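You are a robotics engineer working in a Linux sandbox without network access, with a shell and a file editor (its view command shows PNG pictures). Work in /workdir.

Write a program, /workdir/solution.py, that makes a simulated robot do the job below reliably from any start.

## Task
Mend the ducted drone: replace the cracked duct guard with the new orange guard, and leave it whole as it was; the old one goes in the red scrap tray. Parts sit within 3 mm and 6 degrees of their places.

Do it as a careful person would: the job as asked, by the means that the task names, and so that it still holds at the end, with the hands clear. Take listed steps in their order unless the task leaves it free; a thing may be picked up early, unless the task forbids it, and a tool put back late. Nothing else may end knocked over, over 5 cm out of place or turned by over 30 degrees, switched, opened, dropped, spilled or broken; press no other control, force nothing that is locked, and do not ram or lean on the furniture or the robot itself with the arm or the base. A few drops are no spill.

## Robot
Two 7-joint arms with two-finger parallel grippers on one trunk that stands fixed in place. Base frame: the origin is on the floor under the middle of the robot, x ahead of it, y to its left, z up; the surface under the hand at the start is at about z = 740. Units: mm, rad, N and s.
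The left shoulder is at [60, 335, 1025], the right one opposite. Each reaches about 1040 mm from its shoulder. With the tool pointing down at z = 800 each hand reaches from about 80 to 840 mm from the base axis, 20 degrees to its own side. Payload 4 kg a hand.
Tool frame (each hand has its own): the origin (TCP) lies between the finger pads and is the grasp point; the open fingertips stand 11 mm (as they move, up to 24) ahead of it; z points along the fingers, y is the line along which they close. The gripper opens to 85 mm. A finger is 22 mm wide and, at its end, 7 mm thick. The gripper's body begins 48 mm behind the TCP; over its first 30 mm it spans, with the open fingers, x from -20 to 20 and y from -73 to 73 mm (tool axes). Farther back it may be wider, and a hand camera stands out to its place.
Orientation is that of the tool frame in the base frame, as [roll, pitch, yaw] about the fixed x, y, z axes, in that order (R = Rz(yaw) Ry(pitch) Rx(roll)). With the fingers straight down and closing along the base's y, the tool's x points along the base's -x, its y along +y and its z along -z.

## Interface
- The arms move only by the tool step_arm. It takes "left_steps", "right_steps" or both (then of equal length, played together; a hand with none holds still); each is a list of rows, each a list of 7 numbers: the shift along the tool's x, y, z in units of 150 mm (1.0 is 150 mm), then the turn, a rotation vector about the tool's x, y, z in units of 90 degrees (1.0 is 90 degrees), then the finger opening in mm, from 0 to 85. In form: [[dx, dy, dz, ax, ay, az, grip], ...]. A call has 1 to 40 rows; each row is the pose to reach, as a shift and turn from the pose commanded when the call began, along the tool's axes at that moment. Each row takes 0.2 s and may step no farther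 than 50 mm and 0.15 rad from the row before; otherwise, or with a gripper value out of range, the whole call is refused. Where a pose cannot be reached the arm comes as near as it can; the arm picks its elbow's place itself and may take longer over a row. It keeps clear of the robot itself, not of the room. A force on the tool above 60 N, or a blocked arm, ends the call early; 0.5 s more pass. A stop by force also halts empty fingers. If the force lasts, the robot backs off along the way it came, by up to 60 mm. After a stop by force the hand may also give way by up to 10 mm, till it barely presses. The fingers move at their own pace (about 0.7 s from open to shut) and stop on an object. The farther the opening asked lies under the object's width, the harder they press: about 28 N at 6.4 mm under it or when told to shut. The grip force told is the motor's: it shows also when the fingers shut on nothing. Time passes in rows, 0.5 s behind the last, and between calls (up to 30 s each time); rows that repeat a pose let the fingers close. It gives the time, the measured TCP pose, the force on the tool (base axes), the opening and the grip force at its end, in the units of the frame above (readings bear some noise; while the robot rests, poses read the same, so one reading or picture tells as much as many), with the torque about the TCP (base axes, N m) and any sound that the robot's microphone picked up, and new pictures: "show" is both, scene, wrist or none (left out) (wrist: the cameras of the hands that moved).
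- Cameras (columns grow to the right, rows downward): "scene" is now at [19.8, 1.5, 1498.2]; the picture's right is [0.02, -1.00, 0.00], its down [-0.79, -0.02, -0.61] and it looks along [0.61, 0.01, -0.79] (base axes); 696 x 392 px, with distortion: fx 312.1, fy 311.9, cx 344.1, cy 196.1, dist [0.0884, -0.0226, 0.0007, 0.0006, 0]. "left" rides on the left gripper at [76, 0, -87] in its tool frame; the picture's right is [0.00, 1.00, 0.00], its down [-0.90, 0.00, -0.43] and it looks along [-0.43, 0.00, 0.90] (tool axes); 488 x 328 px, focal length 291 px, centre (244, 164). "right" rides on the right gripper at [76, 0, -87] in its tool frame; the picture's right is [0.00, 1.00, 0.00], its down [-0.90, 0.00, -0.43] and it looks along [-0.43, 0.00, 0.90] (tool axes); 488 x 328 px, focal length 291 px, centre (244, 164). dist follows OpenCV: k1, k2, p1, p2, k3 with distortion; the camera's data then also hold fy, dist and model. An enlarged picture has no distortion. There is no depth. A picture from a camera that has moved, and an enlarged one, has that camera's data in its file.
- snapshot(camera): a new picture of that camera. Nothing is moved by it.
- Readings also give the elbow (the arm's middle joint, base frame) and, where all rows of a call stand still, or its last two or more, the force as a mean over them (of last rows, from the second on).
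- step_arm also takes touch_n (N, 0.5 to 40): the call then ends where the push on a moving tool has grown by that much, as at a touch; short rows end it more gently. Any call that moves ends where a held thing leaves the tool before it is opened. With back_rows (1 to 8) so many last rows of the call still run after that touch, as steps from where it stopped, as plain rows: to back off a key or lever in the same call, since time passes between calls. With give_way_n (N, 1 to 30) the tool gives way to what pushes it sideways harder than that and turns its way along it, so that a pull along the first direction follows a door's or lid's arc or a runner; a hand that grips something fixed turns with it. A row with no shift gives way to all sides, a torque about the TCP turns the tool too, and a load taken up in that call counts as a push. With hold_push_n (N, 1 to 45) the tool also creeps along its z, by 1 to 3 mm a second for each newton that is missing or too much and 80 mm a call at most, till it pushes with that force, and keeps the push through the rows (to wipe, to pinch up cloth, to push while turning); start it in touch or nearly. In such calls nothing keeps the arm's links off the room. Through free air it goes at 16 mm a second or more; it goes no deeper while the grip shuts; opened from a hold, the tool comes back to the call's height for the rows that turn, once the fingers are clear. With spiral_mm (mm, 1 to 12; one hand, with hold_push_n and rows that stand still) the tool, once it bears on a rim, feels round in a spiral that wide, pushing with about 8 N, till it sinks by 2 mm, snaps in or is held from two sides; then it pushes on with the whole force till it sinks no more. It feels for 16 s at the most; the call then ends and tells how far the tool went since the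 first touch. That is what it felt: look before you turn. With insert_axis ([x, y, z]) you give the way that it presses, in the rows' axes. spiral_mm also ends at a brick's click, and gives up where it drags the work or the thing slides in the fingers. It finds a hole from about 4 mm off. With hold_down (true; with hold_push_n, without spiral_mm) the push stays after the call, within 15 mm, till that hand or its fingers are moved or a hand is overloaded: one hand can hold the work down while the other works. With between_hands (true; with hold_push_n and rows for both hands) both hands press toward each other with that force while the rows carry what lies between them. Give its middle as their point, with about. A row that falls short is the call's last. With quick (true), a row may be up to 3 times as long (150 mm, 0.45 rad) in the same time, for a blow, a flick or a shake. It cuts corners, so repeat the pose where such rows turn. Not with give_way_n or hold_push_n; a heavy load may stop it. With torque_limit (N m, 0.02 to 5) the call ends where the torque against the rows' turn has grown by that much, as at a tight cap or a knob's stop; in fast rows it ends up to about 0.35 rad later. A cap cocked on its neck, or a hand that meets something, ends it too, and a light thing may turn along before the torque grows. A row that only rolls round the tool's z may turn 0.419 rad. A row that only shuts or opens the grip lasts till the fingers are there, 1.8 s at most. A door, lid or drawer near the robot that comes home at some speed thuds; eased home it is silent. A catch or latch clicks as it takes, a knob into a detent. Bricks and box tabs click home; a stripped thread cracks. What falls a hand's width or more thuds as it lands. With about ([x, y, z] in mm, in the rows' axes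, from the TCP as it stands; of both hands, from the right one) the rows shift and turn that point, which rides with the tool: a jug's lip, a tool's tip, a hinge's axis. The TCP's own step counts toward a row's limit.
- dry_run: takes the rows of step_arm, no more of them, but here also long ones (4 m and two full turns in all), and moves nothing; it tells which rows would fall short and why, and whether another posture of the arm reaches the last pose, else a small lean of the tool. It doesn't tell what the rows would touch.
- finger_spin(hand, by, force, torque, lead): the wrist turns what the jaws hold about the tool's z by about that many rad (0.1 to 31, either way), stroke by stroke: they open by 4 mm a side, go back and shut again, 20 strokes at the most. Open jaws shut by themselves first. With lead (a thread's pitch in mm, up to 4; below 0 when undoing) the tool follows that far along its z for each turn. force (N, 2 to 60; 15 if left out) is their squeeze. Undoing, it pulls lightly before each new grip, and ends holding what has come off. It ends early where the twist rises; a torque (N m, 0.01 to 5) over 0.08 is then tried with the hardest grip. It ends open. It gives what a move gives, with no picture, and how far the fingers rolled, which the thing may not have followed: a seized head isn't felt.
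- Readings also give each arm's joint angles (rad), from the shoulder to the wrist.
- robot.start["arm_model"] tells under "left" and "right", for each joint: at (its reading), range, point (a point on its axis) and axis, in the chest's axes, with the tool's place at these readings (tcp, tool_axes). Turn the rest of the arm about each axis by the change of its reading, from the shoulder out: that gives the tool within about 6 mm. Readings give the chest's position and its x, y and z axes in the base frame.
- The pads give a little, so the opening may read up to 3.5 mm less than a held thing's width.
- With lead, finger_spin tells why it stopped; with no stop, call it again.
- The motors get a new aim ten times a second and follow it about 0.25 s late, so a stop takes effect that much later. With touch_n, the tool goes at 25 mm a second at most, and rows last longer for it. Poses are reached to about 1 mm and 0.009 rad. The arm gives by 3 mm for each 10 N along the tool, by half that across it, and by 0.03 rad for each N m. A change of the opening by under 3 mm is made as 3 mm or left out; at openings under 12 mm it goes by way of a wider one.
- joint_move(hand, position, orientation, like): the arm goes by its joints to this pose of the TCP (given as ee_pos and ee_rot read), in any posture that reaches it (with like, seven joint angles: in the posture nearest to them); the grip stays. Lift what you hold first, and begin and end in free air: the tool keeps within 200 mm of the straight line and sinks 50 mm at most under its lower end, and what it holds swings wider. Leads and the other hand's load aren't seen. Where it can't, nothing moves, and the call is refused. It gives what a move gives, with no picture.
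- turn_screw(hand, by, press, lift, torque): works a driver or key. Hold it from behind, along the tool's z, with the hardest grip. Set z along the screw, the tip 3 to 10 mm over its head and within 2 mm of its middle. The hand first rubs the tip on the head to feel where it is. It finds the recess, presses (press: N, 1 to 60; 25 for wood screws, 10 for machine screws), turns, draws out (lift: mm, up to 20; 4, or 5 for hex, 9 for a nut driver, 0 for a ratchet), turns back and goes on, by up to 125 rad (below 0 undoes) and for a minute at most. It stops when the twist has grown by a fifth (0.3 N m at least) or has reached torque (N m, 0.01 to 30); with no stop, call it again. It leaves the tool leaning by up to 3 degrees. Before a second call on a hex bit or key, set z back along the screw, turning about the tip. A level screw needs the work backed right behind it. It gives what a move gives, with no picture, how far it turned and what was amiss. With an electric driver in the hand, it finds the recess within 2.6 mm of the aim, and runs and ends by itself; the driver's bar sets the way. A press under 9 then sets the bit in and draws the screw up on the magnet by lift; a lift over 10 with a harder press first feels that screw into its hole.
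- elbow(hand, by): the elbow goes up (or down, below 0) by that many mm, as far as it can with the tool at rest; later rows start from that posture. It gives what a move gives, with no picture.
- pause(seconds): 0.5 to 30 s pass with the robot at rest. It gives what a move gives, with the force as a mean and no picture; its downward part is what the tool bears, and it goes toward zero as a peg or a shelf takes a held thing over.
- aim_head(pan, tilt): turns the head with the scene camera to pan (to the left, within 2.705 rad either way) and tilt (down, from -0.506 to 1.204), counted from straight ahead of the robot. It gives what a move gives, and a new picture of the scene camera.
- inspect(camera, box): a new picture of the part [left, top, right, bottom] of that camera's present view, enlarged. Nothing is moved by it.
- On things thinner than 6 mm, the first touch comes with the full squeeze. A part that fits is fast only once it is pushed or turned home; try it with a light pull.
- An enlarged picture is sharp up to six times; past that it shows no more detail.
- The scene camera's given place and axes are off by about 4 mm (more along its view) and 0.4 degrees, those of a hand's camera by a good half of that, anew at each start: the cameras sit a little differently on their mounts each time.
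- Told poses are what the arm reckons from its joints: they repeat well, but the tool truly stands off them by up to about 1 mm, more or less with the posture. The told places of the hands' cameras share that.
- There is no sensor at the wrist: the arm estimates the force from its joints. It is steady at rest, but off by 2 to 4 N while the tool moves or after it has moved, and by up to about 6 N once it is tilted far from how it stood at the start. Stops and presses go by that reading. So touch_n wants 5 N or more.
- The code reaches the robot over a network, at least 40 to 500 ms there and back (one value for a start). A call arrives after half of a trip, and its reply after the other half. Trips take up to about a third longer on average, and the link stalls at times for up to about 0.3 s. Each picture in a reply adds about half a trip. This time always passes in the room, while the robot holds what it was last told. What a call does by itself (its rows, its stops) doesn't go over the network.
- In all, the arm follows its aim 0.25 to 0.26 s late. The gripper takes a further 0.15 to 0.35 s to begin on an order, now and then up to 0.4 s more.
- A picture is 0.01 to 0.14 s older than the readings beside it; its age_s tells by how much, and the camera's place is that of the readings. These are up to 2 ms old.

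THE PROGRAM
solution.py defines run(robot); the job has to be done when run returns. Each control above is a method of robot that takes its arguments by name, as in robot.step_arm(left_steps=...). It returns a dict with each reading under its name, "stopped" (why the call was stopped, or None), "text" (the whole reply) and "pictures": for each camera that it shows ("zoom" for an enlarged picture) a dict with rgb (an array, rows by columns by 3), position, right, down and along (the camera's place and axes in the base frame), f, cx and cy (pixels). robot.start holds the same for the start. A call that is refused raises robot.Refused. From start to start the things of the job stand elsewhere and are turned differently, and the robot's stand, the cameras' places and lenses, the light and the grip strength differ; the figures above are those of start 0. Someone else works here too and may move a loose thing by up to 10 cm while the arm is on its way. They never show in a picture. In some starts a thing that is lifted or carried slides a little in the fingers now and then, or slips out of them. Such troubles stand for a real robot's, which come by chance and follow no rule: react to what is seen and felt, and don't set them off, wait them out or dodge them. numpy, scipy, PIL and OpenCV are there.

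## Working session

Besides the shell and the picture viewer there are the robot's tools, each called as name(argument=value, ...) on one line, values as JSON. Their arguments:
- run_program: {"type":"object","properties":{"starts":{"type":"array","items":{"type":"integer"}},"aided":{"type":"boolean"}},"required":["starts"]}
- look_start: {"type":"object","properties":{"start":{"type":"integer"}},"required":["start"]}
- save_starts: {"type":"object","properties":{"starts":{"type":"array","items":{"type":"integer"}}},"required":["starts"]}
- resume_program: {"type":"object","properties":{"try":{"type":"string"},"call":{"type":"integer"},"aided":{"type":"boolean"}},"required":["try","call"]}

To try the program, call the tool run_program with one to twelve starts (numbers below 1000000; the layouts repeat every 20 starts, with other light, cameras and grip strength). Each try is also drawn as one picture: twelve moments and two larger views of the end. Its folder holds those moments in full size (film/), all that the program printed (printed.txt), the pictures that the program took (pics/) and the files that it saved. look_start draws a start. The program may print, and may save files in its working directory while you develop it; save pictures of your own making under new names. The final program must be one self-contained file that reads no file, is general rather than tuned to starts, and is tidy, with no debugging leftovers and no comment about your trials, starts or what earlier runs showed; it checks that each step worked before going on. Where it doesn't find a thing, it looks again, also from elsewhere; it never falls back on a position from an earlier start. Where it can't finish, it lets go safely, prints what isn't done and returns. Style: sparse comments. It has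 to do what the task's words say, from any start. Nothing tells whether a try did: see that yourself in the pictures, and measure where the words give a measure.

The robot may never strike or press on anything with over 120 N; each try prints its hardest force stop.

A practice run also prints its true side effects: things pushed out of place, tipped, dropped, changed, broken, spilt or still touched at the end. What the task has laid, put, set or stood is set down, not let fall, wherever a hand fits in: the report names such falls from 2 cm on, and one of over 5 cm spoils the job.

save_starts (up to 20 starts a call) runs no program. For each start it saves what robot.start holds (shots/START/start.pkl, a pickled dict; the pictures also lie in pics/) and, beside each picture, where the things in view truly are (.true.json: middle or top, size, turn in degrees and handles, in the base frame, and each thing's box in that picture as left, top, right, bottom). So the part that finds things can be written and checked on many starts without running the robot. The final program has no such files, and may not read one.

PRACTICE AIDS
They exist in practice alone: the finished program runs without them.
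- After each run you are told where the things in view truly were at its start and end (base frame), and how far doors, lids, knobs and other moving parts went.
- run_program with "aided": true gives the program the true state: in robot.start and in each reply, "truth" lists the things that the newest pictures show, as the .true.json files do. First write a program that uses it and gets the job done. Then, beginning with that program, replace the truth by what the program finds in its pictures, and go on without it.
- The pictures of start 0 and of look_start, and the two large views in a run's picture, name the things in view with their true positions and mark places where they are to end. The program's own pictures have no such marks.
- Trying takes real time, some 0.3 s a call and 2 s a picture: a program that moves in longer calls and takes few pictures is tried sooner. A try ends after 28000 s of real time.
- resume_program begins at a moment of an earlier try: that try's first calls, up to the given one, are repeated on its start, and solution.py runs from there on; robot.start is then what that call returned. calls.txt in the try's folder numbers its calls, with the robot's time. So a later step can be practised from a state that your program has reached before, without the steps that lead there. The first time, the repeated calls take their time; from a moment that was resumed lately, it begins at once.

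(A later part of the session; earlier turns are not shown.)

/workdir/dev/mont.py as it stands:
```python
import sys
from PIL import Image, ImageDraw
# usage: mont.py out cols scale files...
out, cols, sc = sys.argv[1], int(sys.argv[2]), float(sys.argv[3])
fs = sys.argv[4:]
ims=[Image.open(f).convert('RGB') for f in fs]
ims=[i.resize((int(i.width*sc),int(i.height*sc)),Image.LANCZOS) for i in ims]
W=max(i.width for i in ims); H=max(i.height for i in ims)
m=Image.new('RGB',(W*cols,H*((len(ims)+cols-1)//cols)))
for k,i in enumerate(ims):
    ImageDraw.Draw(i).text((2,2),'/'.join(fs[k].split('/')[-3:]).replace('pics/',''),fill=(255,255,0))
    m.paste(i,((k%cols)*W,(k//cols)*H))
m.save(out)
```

```bash
cd /workdir; P=runs/036_start116/pics; Q=runs/036_start114/pics; ls $Q | grep png | tr '\n' ' ' | sed 's/_zoom.png//g'; echo; ls runs/035_start111/pics | grep png | tr '\n' ' ' | sed 's/_zoom.png//g'; python dev/mont.py /tmp/m.png 4 0.62 $P/151_zoom.png $P/161_zoom.png $P/164_zoom.png $P/166_zoom.png $P/171_zoom.png $P/178_zoom.png $P/181_zoom.png $P/185_zoom.png $P/187_zoom.png $P/190_zoom.png $P/197_zoom.png $P/199_zoom.png
```

```text
000_left.png 000_right.png 000_scene.png 004 008 009_scene.png 010 013 017 018 020 021 023 024 026 027 029 030 033 048 051 053 057 066 068 074 077 087 092 095 104 110 112 121 127 129 140 145 147 156 159 161 166 171 177 183 185 187 191 199 201 203 205 210 217 219 223 225 232 233 236 242 249 250 252 253 256 263 269 270 280 287 295 296 299 306 313 314 320 328 330 
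000_left.png 000_right.png 000_scene.png 003 008 009_scene.png 010 013 017 018 020 021 023 024 026 027 029 030 033 044 050 053 063 069 071 081 087 089 099 105 107 116 122 124 134 136 138 144 148 155 162 165 167 172 179 182 184 186 194 201 204 210 211 221 228 235 236 241 248 254 255 265 272 280 281 283 284 288 296 302 303 306 317 319 
```

View /tmp/m.png

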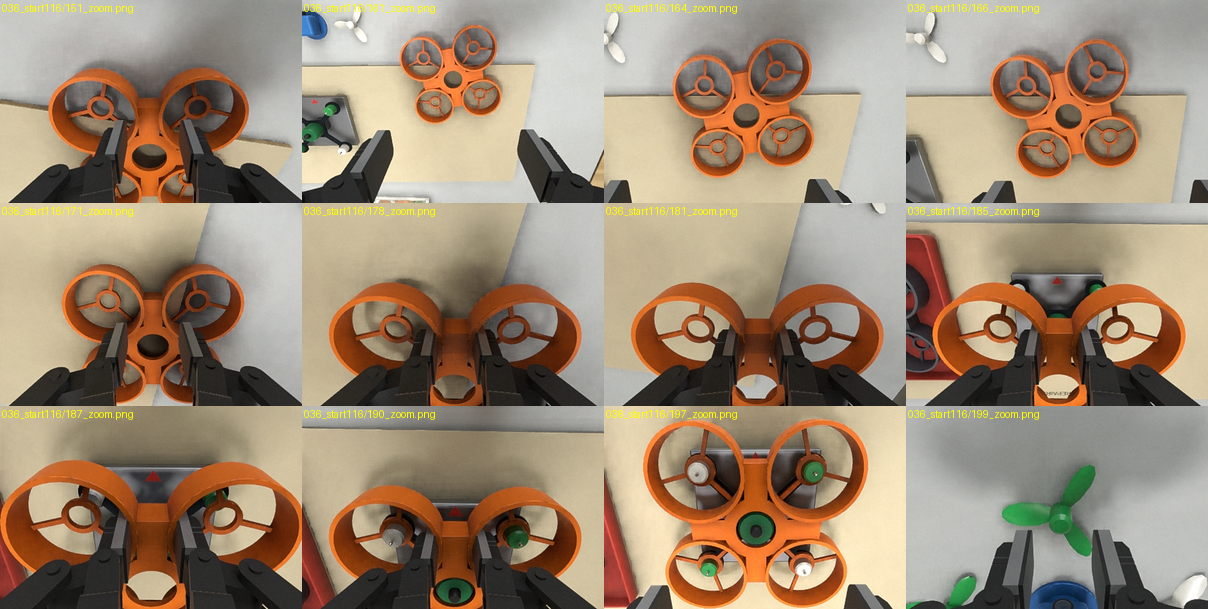

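```bash
cd /workdir; for r in 029_start66 021_start19 021_start18; do echo "--- $r"; grep -n -B9 -A2 -m1 "left the tool" runs/$r/log.txt | cut -c1-260; done; echo; for r in 020_start42 021_start36 029_start72 031_start79 032_start83; do echo "--- $r"; grep -n -B3 -m1 "left the tool" runs/$r/log.txt | cut -c1-220; done
```

```text
--- 029_start66
154-#114 t=188.6 joint l rows=0 p=[399.1, 379.9, 1000.6] F=[-1.3, -0.9, -0.6] op=38.4 gf=0.1 el=[116.0, 342.0, 1442.0] j7=2.78 
155-   m47 @115 orange guard+0 q=0.77 [629.78, 354.82, 742.83, 46.25, 0.29] step=[78.37, 21.08, -5.17, -0.28, 0.05, -0.85] TRUE [626.0, 355.0] z=748.0 yaw=136.0 tilt=0 (2.8s)
156-#116 t=194.9 step_ l rows=15 p=[595.3, 321.2, 812.5] F=[-0.3, 0.4, -0.5] op=38.4 gf=0.1 el=[355.0, 325.0, 1325.0] j7=2.339 
157-   m48 @117 orange guard+0 q=0.86 [625.42, 354.81, 747.69, 46.51, 0.39] step=[1.62, 1.76, -0.31, 0.07, -0.39, 0.27] TRUE [626.0, 355.0] z=748.0 yaw=136.0 tilt=0 (0.2s)
158-#118 t=196.0 step_ l rows=1 p=[595.1, 322.3, 798.2] F=[0.2, -0.7, -0.6] op=38.4 gf=0.1 el=[362.0, 326.0, 1318.0] j7=2.339 
159-#119 t=197.5 step_ l rows=5 p=[594.7, 322.3, 779.0] F=[-0.5, -2.0, -0.3] op=38.4 gf=0.1 el=[371.0, 327.0, 1309.0] j7=2.337 
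160-#120 t=198.3 step_ l rows=1 p=[594.7, 322.3, 779.2] F=[-0.6, -2.0, -0.2] op=38.4 gf=0.1 el=[370.0, 327.0, 1309.0] j7=2.337 
161-#121 t=200.7 step_ l rows=6 p=[594.8, 322.4, 779.4] F=[-1.2, -1.6, 1.4] op=25.2 gf=36.4 el=[370.0, 327.0, 1309.0] j7=2.337 
162-== fit left orange guard
163:#122 t=204.6 step_ l rows=20 p=[526.3, 40.4, 872.5] F=[-0.4, -0.1, -0.8] op=10.4 gf=0.1 el=[315.0, 210.0, 1337.0] j7=2.487 stopped in row 18 (left hand): the held thing left the tool; the commanded pose is now the measured one
164-!! Trouble in fit : the orange guard slipped out of the fingers
165-Once more, as the orange guard slipped out of the fingers
--- 021_start19
150-#112 t=216.7 step_ r rows=3 p=[530.2, -259.8, 930.6] F=[-2.1, -1.9, 1.0] op=38.0 gf=0.0 el=[273.0, -362.0, 1386.0] j7=2.789 
151-#113 t=218.9 joint r rows=0 p=[400.0, -380.4, 1000.2] F=[-2.5, -0.9, 1.2] op=38.0 gf=0.2 el=[115.0, -355.0, 1441.0] j7=2.74 
152-#114 t=222.9 step_ l rows=15 p=[561.2, 220.3, 812.9] F=[1.5, -0.6, -0.1] op=38.4 gf=0.1 el=[342.0, 293.0, 1335.0] j7=1.768 
153-   m45 @115 orange guard+0 q=0.76 [581.15, 262.18, 746.51, 61.57, 0.39] step=[2.25, 1.45, -1.49, 0.38, -0.08, -0.22] TRUE [582.0, 262.0] z=748.0 yaw=152.0 tilt=0 (0.2s)
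154-#116 t=225.2 step_ l rows=2 p=[560.0, 222.8, 796.9] F=[-0.4, -0.2, 1.2] op=38.4 gf=0.1 el=[349.0, 293.0, 1329.0] j7=1.773 
155-#117 t=227.1 step_ l rows=5 p=[559.8, 223.0, 778.2] F=[1.2, -0.5, 1.2] op=38.4 gf=0.0 el=[358.0, 292.0, 1319.0] j7=1.77 
156-#118 t=228.3 step_ l rows=1 p=[559.9, 222.9, 778.5] F=[1.0, -0.4, 1.3] op=38.4 gf=0.0 el=[358.0, 292.0, 1319.0] j7=1.77 
157-#119 t=231.0 step_ l rows=6 p=[560.0, 223.0, 777.5] F=[0.5, 0.1, 0.1] op=25.6 gf=32.1 el=[359.0, 292.0, 1319.0] j7=1.77 
158-== fit left orange guard
159:#120 t=233.4 step_ l rows=18 p=[549.0, 145.1, 871.3] F=[-0.6, -1.4, -1.1] op=10.4 gf=0.1 el=[318.0, 273.0, 1352.0] j7=1.936 stopped in row 9 (left hand): the held thing left the tool; the commanded pose is now the measured one heard: thud
160-!! Trouble in fit : the orange guard slipped out of the fingers
161-Once more, as the orange guard slipped out of the fingers
--- 021_start18
129-   m43 @93 drone+1 q=0.64 [570.09, -9.86, 781.27, -0.09, 0.33] step=[0.24, -0.49, -0.47, -0.27, -0.19, -0.04] TRUE [570.0, -10.0] z=748.0 yaw=-90.0 tilt=0 (0.2s)
130-   m44 @93 cracked guard+0 q=0.66 [570.16, -9.84, 781.26, -0.11, 0.43] step=[0.07, 0.02, -0.0, -0.08, -0.06, -0.02] TRUE [570.0, -10.0] z=781.0 yaw=-90.0 tilt=0 (0.2s)
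131-#94 t=187.0 step_ r rows=2 p=[525.1, -9.8, 831.9] F=[0.0, -0.6, 2.2] op=37.5 gf=0.1 el=[351.0, -213.0, 1306.0] j7=2.304 
132-#95 t=188.8 step_ r rows=5 p=[524.9, -9.6, 813.1] F=[0.5, 1.1, 2.4] op=37.5 gf=0.0 el=[357.0, -210.0, 1297.0] j7=2.295 
133-#96 t=189.9 step_ r rows=1 p=[525.1, -9.7, 813.6] F=[0.4, 1.1, 2.4] op=37.5 gf=0.2 el=[357.0, -210.0, 1298.0] j7=2.295 
134-#97 t=192.6 step_ r rows=6 p=[525.1, -9.7, 813.5] F=[0.4, 1.1, 2.1] op=25.3 gf=36.3 el=[357.0, -210.0, 1298.0] j7=2.293 
135-#98 t=195.8 step_ r rows=12 p=[525.1, -9.9, 821.4] F=[0.3, 0.4, -0.4] op=25.3 gf=36.0 el=[354.0, -212.0, 1301.0] j7=2.299 
136-#99 t=197.4 step_ r rows=4 p=[525.1, -10.2, 835.2] F=[-0.1, 0.3, 0.2] op=25.3 gf=36.2 el=[350.0, -215.0, 1307.0] j7=2.304 
137-== scrap right cracked guard
138:#100 t=199.7 step_ r rows=18 p=[527.4, -104.6, 873.3] F=[1.5, 0.3, 0.2] op=9.2 gf=0.1 el=[325.0, -280.0, 1348.0] j7=2.457 stopped in row 8 (right hand): the held thing left the tool; the commanded pose is now the measured one
139-!! Trouble in scrap : the cracked guard slipped out of the fingers
140-Once more, as the cracked guard slipped out of the fingers

--- 020_start42
59-#42 t=78.8 step_ r rows=12 p=[624.2, -105.0, 835.3] F=[1.2, 0.7, -0.1] op=12.0 gf=32.6 el=[386.0, -260.0, 1281.0] j7=2.592  heard: pop
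60-#43 t=80.2 step_ r rows=4 p=[624.0, -105.0, 849.7] F=[0.8, 0.3, -0.5] op=12.0 gf=33.1 el=[382.0, -261.0, 1286.0] j7=2.595 
61-== park right white propeller
62:#44 t=83.6 step_ r rows=14 p=[487.0, -156.1, 797.4] F=[-0.2, 0.1, 1.2] op=0.0 gf=26.6 el=[328.0, -285.0, 1346.0] j7=2.487 stopped in row 14 (right hand): the held thing left the tool; the commanded pose is now the mea
--- 021_start36
288-#234 t=384.3 step_ l rows=1 p=[493.4, 70.5, 771.4] F=[-0.1, -1.0, -0.3] op=49.6 gf=0.0 el=[358.0, 240.0, 1308.0] j7=2.272 
289-#235 t=386.6 step_ l rows=6 p=[493.3, 70.4, 771.3] F=[1.8, -1.4, -0.9] op=30.1 gf=28.3 el=[356.0, 237.0, 1309.0] j7=2.297 
290-== fit left canopy
291:#236 t=389.5 step_ l rows=15 p=[610.0, 50.0, 860.0] F=[1.9, -0.7, 0.2] op=14.9 gf=0.2 el=[384.0, 238.0, 1277.0] j7=2.473 stopped in row 11 (left hand): the held thing left the tool; the commanded pose is now the meas
--- 029_start72
283-#230 t=353.0 step_ r rows=1 p=[432.0, -83.5, 772.1] F=[-0.8, 0.9, -1.0] op=50.4 gf=0.2 el=[315.0, -218.0, 1341.0] j7=2.316 
284-#231 t=355.4 step_ r rows=6 p=[432.0, -83.4, 772.0] F=[-0.8, 0.9, -1.0] op=29.9 gf=41.0 el=[315.0, -218.0, 1341.0] j7=2.316 
285-== fit right canopy
286:#232 t=356.7 step_ r rows=15 p=[431.6, -83.4, 862.4] F=[-1.0, 1.1, -0.5] op=15.2 gf=0.0 el=[266.0, -249.0, 1383.0] j7=2.375 stopped in row 5 (right hand): the held thing left the tool; the commanded pose is now the m
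--- 031_start79
99-#74 t=132.7 step_ r rows=12 p=[615.6, -55.2, 835.2] F=[-1.5, 0.2, -0.9] op=11.8 gf=43.8 el=[378.0, -214.0, 1275.0] j7=2.555  heard: pop
100-#75 t=134.2 step_ r rows=4 p=[615.7, -55.0, 849.2] F=[-0.8, -0.5, -0.6] op=11.8 gf=43.4 el=[375.0, -216.0, 1280.0] j7=2.557 
101-== park right green propeller
102:#76 t=138.1 step_ r rows=20 p=[386.4, 111.2, 844.3] F=[-1.7, 0.6, 0.7] op=0.0 gf=32.1 el=[268.0, -123.0, 1326.0] j7=2.066 stopped in row 17 (right hand): the held thing left the tool; the commanded pose is now the me
--- 032_start83
61-#44 t=103.5 step_ l rows=12 p=[526.3, 45.6, 835.2] F=[0.6, -2.0, 0.0] op=12.0 gf=36.5 el=[329.0, 211.0, 1326.0] j7=2.47  heard: pop
62-#45 t=104.9 step_ l rows=4 p=[525.7, 45.3, 849.0] F=[0.0, -1.2, -0.2] op=12.0 gf=37.5 el=[324.0, 214.0, 1331.0] j7=2.47 
63-== park left white propeller
64:#46 t=107.1 step_ l rows=14 p=[391.2, 50.1, 858.2] F=[-0.6, -0.3, -0.9] op=0.0 gf=29.9 el=[246.0, 223.0, 1387.0] j7=2.302 stopped in row 8 (left hand): the held thing left the tool; the commanded pose is now the measu
```

```bash
cd /workdir; P=runs/035_start111/pics; Q=runs/036_start114/pics; python dev/mont.py /tmp/m.png 6 0.42 $P/144_zoom.png $P/148_zoom.png $P/155_zoom.png $P/162_zoom.png $P/165_zoom.png $P/167_zoom.png $P/172_zoom.png $P/179_zoom.png $P/182_zoom.png $P/184_zoom.png $P/186_zoom.png $P/194_zoom.png  $Q/159_zoom.png $Q/161_zoom.png $Q/166_zoom.png $Q/171_zoom.png $Q/177_zoom.png $Q/183_zoom.png $Q/185_zoom.png $Q/187_zoom.png $Q/191_zoom.png $Q/199_zoom.png $Q/201_zoom.png $Q/203_zoom.png
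```

```text
(no output)
```

View /tmp/m.png

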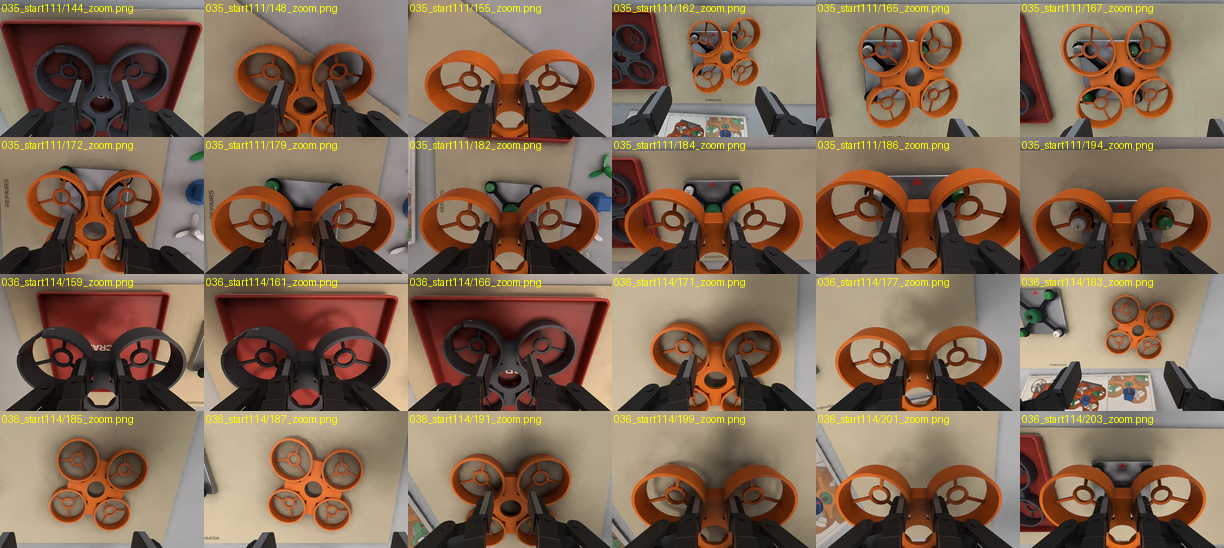

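run_program(starts=[10000,20021,30042,40064,50085,60108,70129,80151,90172,123455,234576,345698])

```text
start 10000: the program ran to its end; ended at 384 s after 247 calls; force stops 0; side effects: none; picture: runs/037_start10000/film.png
truly, at the start (base frame, mm): orange guard middle [664.0, 227.0, 760.0], turned -121.0 degrees; green propeller middle [615.0, -62.0, 803.0], turned -90.0 degrees; white propeller middle [615.0, 28.0, 803.0], turned -90.0 degrees; green propeller middle [525.0, 28.0, 803.0], turned -90.0 degrees; white propeller middle [525.0, -62.0, 803.0], turned -90.0 degrees; blue camera canopy middle [570.0, -10.0, 815.0], turned -90.0 degrees; cracked duct guard middle [570.0, -10.0, 793.0], turned -90.0 degrees; red scrap tray top [575.0, -260.0, 752.0], turned -90.0 degrees; red scrap tray middle [575.0, -260.0, 759.0], turned -90.0 degrees; ducted drone middle [570.0, -10.0, 778.0], turned -90.0 degrees; beige repair board middle [605.0, -10.0, 744.0], turned -90.0 degrees
truly, at the end (base frame, mm): orange guard middle [571.0, -9.0, 793.0], turned -180.0 degrees; green propeller middle [616.0, -61.0, 803.0], turned -90.0 degrees; white propeller middle [616.0, 29.0, 803.0], turned -90.0 degrees; green propeller middle [526.0, 29.0, 803.0], turned -90.0 degrees; white propeller middle [526.0, -61.0, 803.0], turned -90.0 degrees; blue camera canopy middle [571.0, -9.0, 815.0], turned -90.0 degrees; cracked duct guard middle [577.0, -260.0, 764.0], turned -90.0 degrees; red scrap tray top [575.0, -260.0, 752.0], turned -90.0 degrees; red scrap tray middle [575.0, -260.0, 759.0], turned -90.0 degrees; green swab tube middle [425.0, 705.0, 780.0], turned -90.0 degrees

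start 20021: the program ran to its end; ended at 416 s after 258 calls; force stops 0; side effects: none; picture: runs/037_start20021/film.png
truly, at the start (base frame, mm): orange guard middle [495.0, 288.0, 760.0], turned 154.0 degrees; green propeller middle [615.0, -62.0, 803.0], turned -90.0 degrees; white propeller middle [615.0, 28.0, 803.0], turned -90.0 degrees; green propeller middle [525.0, 28.0, 803.0], turned -90.0 degrees; white propeller middle [525.0, -62.0, 803.0], turned -90.0 degrees; blue camera canopy middle [570.0, -10.0, 815.0], turned -90.0 degrees; cracked duct guard middle [570.0, -10.0, 793.0], turned -90.0 degrees; red scrap tray top [575.0, -260.0, 752.0], turned -90.0 degrees; red scrap tray middle [575.0, -260.0, 759.0], turned -90.0 degrees; ducted drone middle [570.0, -10.0, 778.0], turned -90.0 degrees; beige repair board middle [605.0, -10.0, 744.0], turned -90.0 degrees
truly, at the end (base frame, mm): orange guard middle [571.0, -10.0, 793.0], turned 90.0 degrees; green propeller middle [616.0, -61.0, 803.0], turned -90.0 degrees; white propeller middle [616.0, 29.0, 803.0], turned -90.0 degrees; green propeller middle [526.0, 29.0, 803.0], turned -90.0 degrees; white propeller middle [526.0, -61.0, 803.0], turned -90.0 degrees; blue camera canopy middle [571.0, -9.0, 815.0], turned -89.0 degrees; cracked duct guard middle [577.0, -260.0, 764.0], turned -90.0 degrees; red scrap tray top [575.0, -260.0, 752.0], turned -90.0 degrees; red scrap tray middle [575.0, -260.0, 759.0], turned -90.0 degrees; green swab tube middle [425.0, 705.0, 780.0], turned -90.0 degrees; blue spray bottle middle [425.0, 770.0, 787.0], turned -90.0 degrees

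start 30042: the program ran to its end; ended at 495 s after 265 calls; force stops 0; side effects: none; picture: runs/037_start30042/film.png
truly, at the start (base frame, mm): orange guard middle [590.0, 238.0, 760.0], turned 159.0 degrees; green propeller middle [715.0, -112.0, 803.0], turned -90.0 degrees; white propeller middle [715.0, -22.0, 803.0], turned -90.0 degrees; green propeller middle [625.0, -22.0, 803.0], turned -90.0 degrees; white propeller middle [625.0, -112.0, 803.0], turned -90.0 degrees; blue camera canopy middle [670.0, -60.0, 815.0], turned -90.0 degrees; cracked duct guard middle [670.0, -60.0, 793.0], turned -90.0 degrees; red scrap tray top [675.0, -310.0, 752.0], turned -90.0 degrees; red scrap tray middle [675.0, -310.0, 759.0], turned -90.0 degrees; ducted drone middle [670.0, -60.0, 778.0], turned -90.0 degrees; beige repair board middle [705.0, -60.0, 744.0], turned -90.0 degrees
truly, at the end (base frame, mm): orange guard middle [671.0, -59.0, 793.0], turned 90.0 degrees; green propeller middle [716.0, -111.0, 803.0], turned -90.0 degrees; white propeller middle [716.0, -21.0, 803.0], turned -90.0 degrees; green propeller middle [626.0, -21.0, 803.0], turned -90.0 degrees; white propeller middle [626.0, -111.0, 803.0], turned -90.0 degrees; blue camera canopy middle [671.0, -59.0, 815.0], turned -91.0 degrees; cracked duct guard middle [676.0, -309.0, 764.0], turned -90.0 degrees; red scrap tray top [675.0, -310.0, 752.0], turned -90.0 degrees; green swab tube middle [525.0, 655.0, 780.0], turned -90.0 degrees; red scrap tray middle [675.0, -310.0, 759.0], turned -90.0 degrees; blue spray bottle middle [525.0, 720.0, 787.0], turned -90.0 degrees

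start 40064: the program ran to its end; ended at 391 s after 253 calls; force stops 0; side effects: none; picture: runs/037_start40064/film.png
truly, at the start (base frame, mm): orange guard middle [568.0, 157.0, 760.0], turned 136.0 degrees; green propeller middle [715.0, -112.0, 803.0], turned -90.0 degrees; white propeller middle [715.0, -22.0, 803.0], turned -90.0 degrees; green propeller middle [625.0, -22.0, 803.0], turned -90.0 degrees; white propeller middle [625.0, -112.0, 803.0], turned -90.0 degrees; blue camera canopy middle [670.0, -60.0, 815.0], turned -90.0 degrees; cracked duct guard middle [670.0, -60.0, 793.0], turned -90.0 degrees; red scrap tray top [675.0, -310.0, 752.0], turned -90.0 degrees; red scrap tray middle [675.0, -310.0, 759.0], turned -90.0 degrees; ducted drone middle [670.0, -60.0, 778.0], turned -90.0 degrees; beige repair board middle [705.0, -60.0, 744.0], turned -90.0 degrees
truly, at the end (base frame, mm): orange guard middle [672.0, -60.0, 793.0], turned 90.0 degrees; green propeller middle [716.0, -111.0, 803.0], turned -90.0 degrees; white propeller middle [716.0, -21.0, 803.0], turned -90.0 degrees; green propeller middle [626.0, -21.0, 803.0], turned -90.0 degrees; white propeller middle [626.0, -111.0, 803.0], turned -90.0 degrees; blue camera canopy middle [671.0, -59.0, 815.0], turned -89.0 degrees; cracked duct guard middle [676.0, -311.0, 764.0], turned -90.0 degrees; red scrap tray top [675.0, -310.0, 752.0], turned -90.0 degrees; green swab tube middle [525.0, 655.0, 780.0], turned -90.0 degrees; red scrap tray middle [675.0, -310.0, 759.0], turned -90.0 degrees; blue spray bottle middle [525.0, 720.0, 787.0], turned -90.0 degrees

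start 50085: the program ran to its end; ended at 417 s after 255 calls; force stops 0; side effects: none; picture: runs/037_start50085/film.png
truly, at the start (base frame, mm): orange guard middle [591.0, 230.0, 760.0], turned -49.0 degrees; green propeller middle [715.0, -62.0, 803.0], turned -90.0 degrees; white propeller middle [715.0, 28.0, 803.0], turned -90.0 degrees; green propeller middle [625.0, 28.0, 803.0], turned -90.0 degrees; white propeller middle [625.0, -62.0, 803.0], turned -90.0 degrees; blue camera canopy middle [670.0, -10.0, 815.0], turned -90.0 degrees; cracked duct guard middle [670.0, -10.0, 793.0], turned -90.0 degrees; red scrap tray top [675.0, -260.0, 752.0], turned -90.0 degrees; red scrap tray middle [675.0, -260.0, 759.0], turned -90.0 degrees; ducted drone middle [670.0, -10.0, 778.0], turned -90.0 degrees; beige repair board middle [705.0, -10.0, 744.0], turned -90.0 degrees
truly, at the end (base frame, mm): orange guard middle [671.0, -10.0, 793.0], turned -90.0 degrees; green propeller middle [716.0, -61.0, 803.0], turned -90.0 degrees; white propeller middle [716.0, 29.0, 803.0], turned -91.0 degrees; green propeller middle [626.0, 28.0, 803.0], turned -90.0 degrees; white propeller middle [626.0, -62.0, 803.0], turned -90.0 degrees; blue camera canopy middle [671.0, -10.0, 815.0], turned -92.0 degrees; cracked duct guard middle [676.0, -260.0, 764.0], turned -90.0 degrees; red scrap tray top [675.0, -260.0, 752.0], turned -90.0 degrees; red scrap tray middle [675.0, -260.0, 759.0], turned -90.0 degrees; green swab tube middle [525.0, 705.0, 780.0], turned -90.0 degrees

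start 60108: the program ran to its end; ended at 397 s after 252 calls; force stops 0; side effects: none; picture: runs/037_start60108/film.png
truly, at the start (base frame, mm): orange guard middle [519.0, 364.0, 760.0], turned -121.0 degrees; green propeller middle [615.0, -12.0, 803.0], turned -90.0 degrees; white propeller middle [615.0, 78.0, 803.0], turned -90.0 degrees; green propeller middle [525.0, 78.0, 803.0], turned -90.0 degrees; white propeller middle [525.0, -12.0, 803.0], turned -90.0 degrees; blue camera canopy middle [570.0, 40.0, 815.0], turned -90.0 degrees; cracked duct guard middle [570.0, 40.0, 793.0], turned -90.0 degrees; red scrap tray top [575.0, -210.0, 752.0], turned -90.0 degrees; red scrap tray middle [575.0, -210.0, 759.0], turned -90.0 degrees; ducted drone middle [570.0, 40.0, 778.0], turned -90.0 degrees; beige repair board middle [605.0, 40.0, 744.0], turned -90.0 degrees
truly, at the end (base frame, mm): orange guard middle [571.0, 39.0, 793.0], turned 180.0 degrees; green propeller middle [616.0, -13.0, 803.0], turned -90.0 degrees; white propeller middle [616.0, 77.0, 803.0], turned -90.0 degrees; green propeller middle [526.0, 78.0, 803.0], turned -90.0 degrees; white propeller middle [526.0, -12.0, 803.0], turned -90.0 degrees; blue camera canopy middle [571.0, 39.0, 815.0], turned -89.0 degrees; cracked duct guard middle [576.0, -210.0, 764.0], turned -90.0 degrees; red scrap tray top [575.0, -210.0, 752.0], turned -90.0 degrees; red scrap tray middle [575.0, -210.0, 759.0], turned -90.0 degrees; green swab tube middle [425.0, 755.0, 780.0], turned -90.0 degrees; ducted drone middle [571.0, 39.0, 778.0], turned -90.0 degrees

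start 70129: the program ran to its end; ended at 415 s after 244 calls; force stops 0; side effects: none; picture: runs/037_start70129/film.png
truly, at the start (base frame, mm): orange guard middle [597.0, 242.0, 760.0], turned -45.0 degrees; green propeller middle [615.0, -62.0, 803.0], turned -90.0 degrees; white propeller middle [615.0, 28.0, 803.0], turned -90.0 degrees; green propeller middle [525.0, 28.0, 803.0], turned -90.0 degrees; white propeller middle [525.0, -62.0, 803.0], turned -90.0 degrees; blue camera canopy middle [570.0, -10.0, 815.0], turned -90.0 degrees; cracked duct guard middle [570.0, -10.0, 793.0], turned -90.0 degrees; red scrap tray top [575.0, -260.0, 752.0], turned -90.0 degrees; red scrap tray middle [575.0, -260.0, 759.0], turned -90.0 degrees; ducted drone middle [570.0, -10.0, 778.0], turned -90.0 degrees; beige repair board middle [605.0, -10.0, 744.0], turned -90.0 degrees
truly, at the end (base frame, mm): orange guard middle [571.0, -9.0, 793.0], turned -90.0 degrees; green propeller middle [616.0, -61.0, 803.0], turned -90.0 degrees; white propeller middle [616.0, 29.0, 803.0], turned -90.0 degrees; green propeller middle [526.0, 29.0, 803.0], turned -90.0 degrees; white propeller middle [526.0, -61.0, 803.0], turned -91.0 degrees; blue camera canopy middle [571.0, -9.0, 815.0], turned -90.0 degrees; cracked duct guard middle [577.0, -259.0, 764.0], turned -90.0 degrees; red scrap tray top [575.0, -260.0, 752.0], turned -90.0 degrees; red scrap tray middle [575.0, -260.0, 759.0], turned -90.0 degrees; green swab tube middle [425.0, 705.0, 780.0], turned -90.0 degrees

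start 80151: the program ran to its end; ended at 465 s after 257 calls; force stops 0; side effects: none; picture: runs/037_start80151/film.png
truly, at the start (base frame, mm): orange guard middle [564.0, 201.0, 760.0], turned -143.0 degrees; green propeller middle [665.0, -112.0, 803.0], turned -90.0 degrees; white propeller middle [665.0, -22.0, 803.0], turned -90.0 degrees; green propeller middle [575.0, -22.0, 803.0], turned -90.0 degrees; white propeller middle [575.0, -112.0, 803.0], turned -90.0 degrees; blue camera canopy middle [620.0, -60.0, 815.0], turned -90.0 degrees; cracked duct guard middle [620.0, -60.0, 793.0], turned -90.0 degrees; red scrap tray top [625.0, -310.0, 752.0], turned -90.0 degrees; red scrap tray middle [625.0, -310.0, 759.0], turned -90.0 degrees; ducted drone middle [620.0, -60.0, 778.0], turned -90.0 degrees; beige repair board middle [655.0, -60.0, 744.0], turned -90.0 degrees
truly, at the end (base frame, mm): orange guard middle [622.0, -59.0, 793.0], turned -180.0 degrees; green propeller middle [666.0, -111.0, 803.0], turned -90.0 degrees; white propeller middle [666.0, -21.0, 803.0], turned -91.0 degrees; green propeller middle [576.0, -21.0, 803.0], turned -89.0 degrees; white propeller middle [576.0, -111.0, 803.0], turned -90.0 degrees; blue camera canopy middle [621.0, -59.0, 815.0], turned -89.0 degrees; cracked duct guard middle [627.0, -309.0, 764.0], turned -90.0 degrees; red scrap tray top [625.0, -310.0, 752.0], turned -90.0 degrees; red scrap tray middle [625.0, -310.0, 759.0], turned -90.0 degrees; green swab tube middle [475.0, 655.0, 780.0], turned -90.0 degrees; blue spray bottle middle [475.0, 720.0, 787.0], turned -90.0 degrees

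start 90172: the program ran to its end; ended at 430 s after 246 calls; force stops 0; side effects: none; picture: runs/037_start90172/film.png
truly, at the start (base frame, mm): orange guard middle [598.0, 270.0, 760.0], turned 170.0 degrees; green propeller middle [665.0, -112.0, 803.0], turned -90.0 degrees; white propeller middle [665.0, -22.0, 803.0], turned -90.0 degrees; green propeller middle [575.0, -22.0, 803.0], turned -90.0 degrees; white propeller middle [575.0, -112.0, 803.0], turned -90.0 degrees; blue camera canopy middle [620.0, -60.0, 815.0], turned -90.0 degrees; cracked duct guard middle [620.0, -60.0, 793.0], turned -90.0 degrees; red scrap tray top [625.0, -310.0, 752.0], turned -90.0 degrees; red scrap tray middle [625.0, -310.0, 759.0], turned -90.0 degrees; ducted drone middle [620.0, -60.0, 778.0], turned -90.0 degrees; beige repair board middle [655.0, -60.0, 744.0], turned -90.0 degrees
truly, at the end (base frame, mm): orange guard middle [621.0, -59.0, 793.0], turned 180.0 degrees; green propeller middle [666.0, -111.0, 803.0], turned -90.0 degrees; white propeller middle [666.0, -21.0, 803.0], turned -90.0 degrees; green propeller middle [576.0, -21.0, 803.0], turned -90.0 degrees; white propeller middle [576.0, -111.0, 803.0], turned -90.0 degrees; blue camera canopy middle [621.0, -59.0, 815.0], turned -90.0 degrees; cracked duct guard middle [627.0, -309.0, 764.0], turned -90.0 degrees; red scrap tray top [625.0, -310.0, 752.0], turned -90.0 degrees; red scrap tray middle [625.0, -310.0, 759.0], turned -90.0 degrees; green swab tube middle [475.0, 655.0, 780.0], turned -90.0 degrees; blue spray bottle middle [475.0, 720.0, 787.0], turned -90.0 degrees

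start 123455: the program ran to its end; ended at 410 s after 263 calls; force stops 0; side effects: none; picture: runs/037_start123455/film.png
truly, at the start (base frame, mm): orange guard middle [603.0, 81.0, 760.0], turned -158.0 degrees; green propeller middle [665.0, -162.0, 803.0], turned -90.0 degrees; white propeller middle [665.0, -72.0, 803.0], turned -90.0 degrees; green propeller middle [575.0, -72.0, 803.0], turned -90.0 degrees; white propeller middle [575.0, -162.0, 803.0], turned -90.0 degrees; blue camera canopy middle [620.0, -110.0, 815.0], turned -90.0 degrees; cracked duct guard middle [620.0, -110.0, 793.0], turned -90.0 degrees; red scrap tray top [625.0, -360.0, 752.0], turned -90.0 degrees; ducted drone middle [620.0, -110.0, 778.0], turned -90.0 degrees; beige repair board middle [655.0, -110.0, 744.0], turned -90.0 degrees; red scrap tray middle [625.0, -360.0, 759.0], turned -90.0 degrees
truly, at the end (base frame, mm): orange guard middle [621.0, -110.0, 793.0], turned -180.0 degrees; green propeller middle [666.0, -161.0, 803.0], turned -90.0 degrees; white propeller middle [666.0, -71.0, 803.0], turned -90.0 degrees; green propeller middle [576.0, -71.0, 803.0], turned -90.0 degrees; white propeller middle [576.0, -161.0, 803.0], turned -90.0 degrees; blue camera canopy middle [621.0, -109.0, 815.0], turned -91.0 degrees; cracked duct guard middle [627.0, -360.0, 764.0], turned -90.0 degrees; red scrap tray top [625.0, -360.0, 752.0], turned -90.0 degrees; green swab tube middle [475.0, 605.0, 780.0], turned -90.0 degrees; red scrap tray middle [625.0, -360.0, 759.0], turned -90.0 degrees; blue spray bottle middle [475.0, 670.0, 787.0], turned -90.0 degrees; ducted drone middle [621.0, -109.0, 778.0], turned -90.0 degrees

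start 234576: the program ran to its end; ended at 455 s after 266 calls; force stops 0; side effects: none; picture: runs/037_start234576/film.png
truly, at the start (base frame, mm): orange guard middle [577.0, 307.0, 760.0], turned 101.0 degrees; green propeller middle [715.0, -12.0, 803.0], turned -90.0 degrees; white propeller middle [715.0, 78.0, 803.0], turned -90.0 degrees; green propeller middle [625.0, 78.0, 803.0], turned -90.0 degrees; white propeller middle [625.0, -12.0, 803.0], turned -90.0 degrees; blue camera canopy middle [670.0, 40.0, 815.0], turned -90.0 degrees; cracked duct guard middle [670.0, 40.0, 793.0], turned -90.0 degrees; red scrap tray top [675.0, -210.0, 752.0], turned -90.0 degrees; red scrap tray middle [675.0, -210.0, 759.0], turned -90.0 degrees; ducted drone middle [670.0, 40.0, 778.0], turned -90.0 degrees; beige repair board middle [705.0, 40.0, 744.0], turned -90.0 degrees
truly, at the end (base frame, mm): orange guard middle [672.0, 39.0, 793.0], turned 90.0 degrees; green propeller middle [716.0, -13.0, 803.0], turned -89.0 degrees; white propeller middle [716.0, 77.0, 803.0], turned -90.0 degrees; green propeller middle [626.0, 77.0, 803.0], turned -90.0 degrees; white propeller middle [626.0, -13.0, 803.0], turned -90.0 degrees; blue camera canopy middle [671.0, 39.0, 815.0], turned -90.0 degrees; cracked duct guard middle [677.0, -211.0, 764.0], turned -90.0 degrees; red scrap tray top [675.0, -210.0, 752.0], turned -90.0 degrees; red scrap tray middle [675.0, -210.0, 759.0], turned -90.0 degrees

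start 345698: the program ran to its end; ended at 482 s after 255 calls; force stops 0; side effects: none; picture: runs/037_start345698/film.png
truly, at the start (base frame, mm): orange guard middle [508.0, 240.0, 760.0], turned -109.0 degrees; green propeller middle [615.0, -62.0, 803.0], turned -90.0 degrees; white propeller middle [615.0, 28.0, 803.0], turned -90.0 degrees; green propeller middle [525.0, 28.0, 803.0], turned -90.0 degrees; white propeller middle [525.0, -62.0, 803.0], turned -90.0 degrees; blue camera canopy middle [570.0, -10.0, 815.0], turned -90.0 degrees; cracked duct guard middle [570.0, -10.0, 793.0], turned -90.0 degrees; red scrap tray top [575.0, -260.0, 752.0], turned -90.0 degrees; red scrap tray middle [575.0, -260.0, 759.0], turned -90.0 degrees; ducted drone middle [570.0, -10.0, 778.0], turned -90.0 degrees; beige repair board middle [605.0, -10.0, 744.0], turned -90.0 degrees
truly, at the end (base frame, mm): orange guard middle [571.0, -10.0, 793.0], turned -180.0 degrees; green propeller middle [616.0, -61.0, 803.0], turned -90.0 degrees; white propeller middle [616.0, 29.0, 803.0], turned -90.0 degrees; green propeller middle [526.0, 29.0, 803.0], turned -90.0 degrees; white propeller middle [526.0, -61.0, 803.0], turned -90.0 degrees; blue camera canopy middle [571.0, -10.0, 815.0], turned -90.0 degrees; cracked duct guard middle [569.0, -261.0, 764.0], turned -90.0 degrees; red scrap tray top [575.0, -260.0, 752.0], turned -90.0 degrees; red scrap tray middle [575.0, -260.0, 759.0], turned -90.0 degrees; green swab tube middle [425.0, 705.0, 780.0], turned -90.0 degrees
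```

```bash
cd /workdir; cat runs/03[567]_*/printed.txt; md5sum solution.py dev/final_v9.py runs/037_start345698/solution.py; grep -n "#" solution.py | grep -v "# ----"; grep -n "open(\|pickle\|truth\|imwrite" solution.py; files=""; for d in runs/037_*; do files="$files $(ls $d/pics/*_zoom.png | tail -1)"; done; python dev/mont.py /tmp/m.png 4 0.62 $files
```

```text
Once more, as the orange guard slipped out of the fingers
Once more, as the canopy slipped out of the fingers
Once more, as the orange guard slipped out of the fingers
Once more, as the white propeller slipped out of the fingers
Once more, as the orange guard slipped out of the fingers
0421fe88807fc01c3dd9135768be7d4e  solution.py
0421fe88807fc01c3dd9135768be7d4e  dev/final_v9.py
0421fe88807fc01c3dd9135768be7d4e  runs/037_start345698/solution.py
22:# The far ones first, so that no propeller is carried over another's empty duct.
554:                # Neighbouring points share their errors, so each counts for less than one.
560:        # White shows no edge against glare.
789:            # Rows count from the commanded pose, round which the hand lands with some scatter.
885:# A grip is on a point of the part, with the hand turned about the part's axis and leaning from it.
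886:# Heights over the seat: at entry the part first meets the drone, at hover it is lined up.
887:# margin: the room it is carried with, in case it slides in the fingers.
1302:            # A pinched blade twists till it lies flat between the pads.
```

View /tmp/m.png

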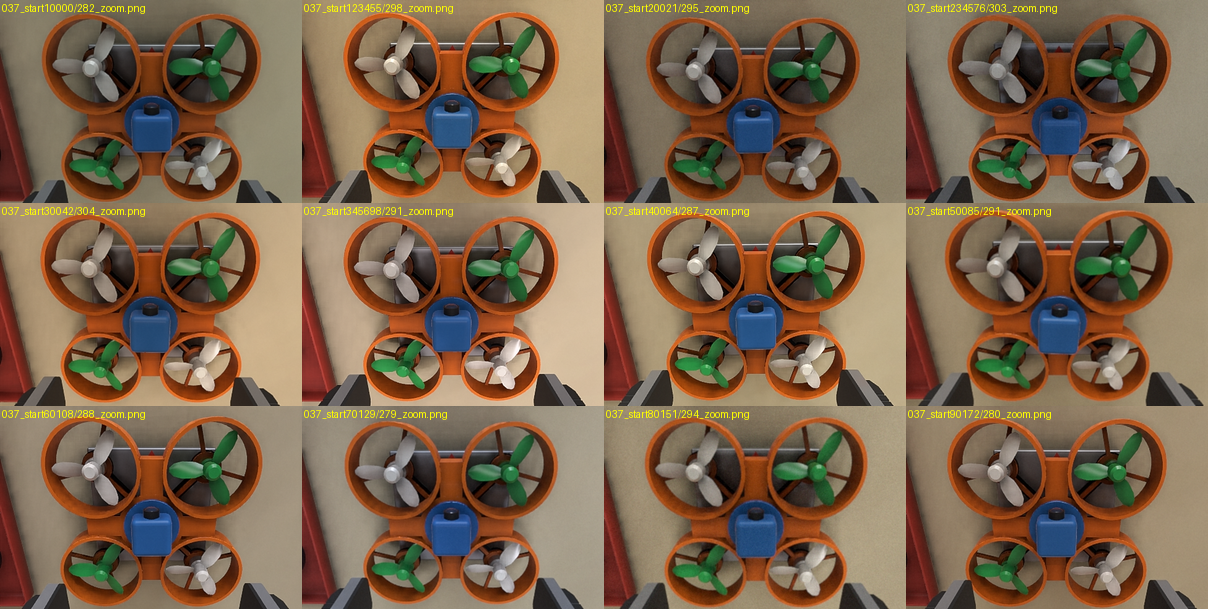

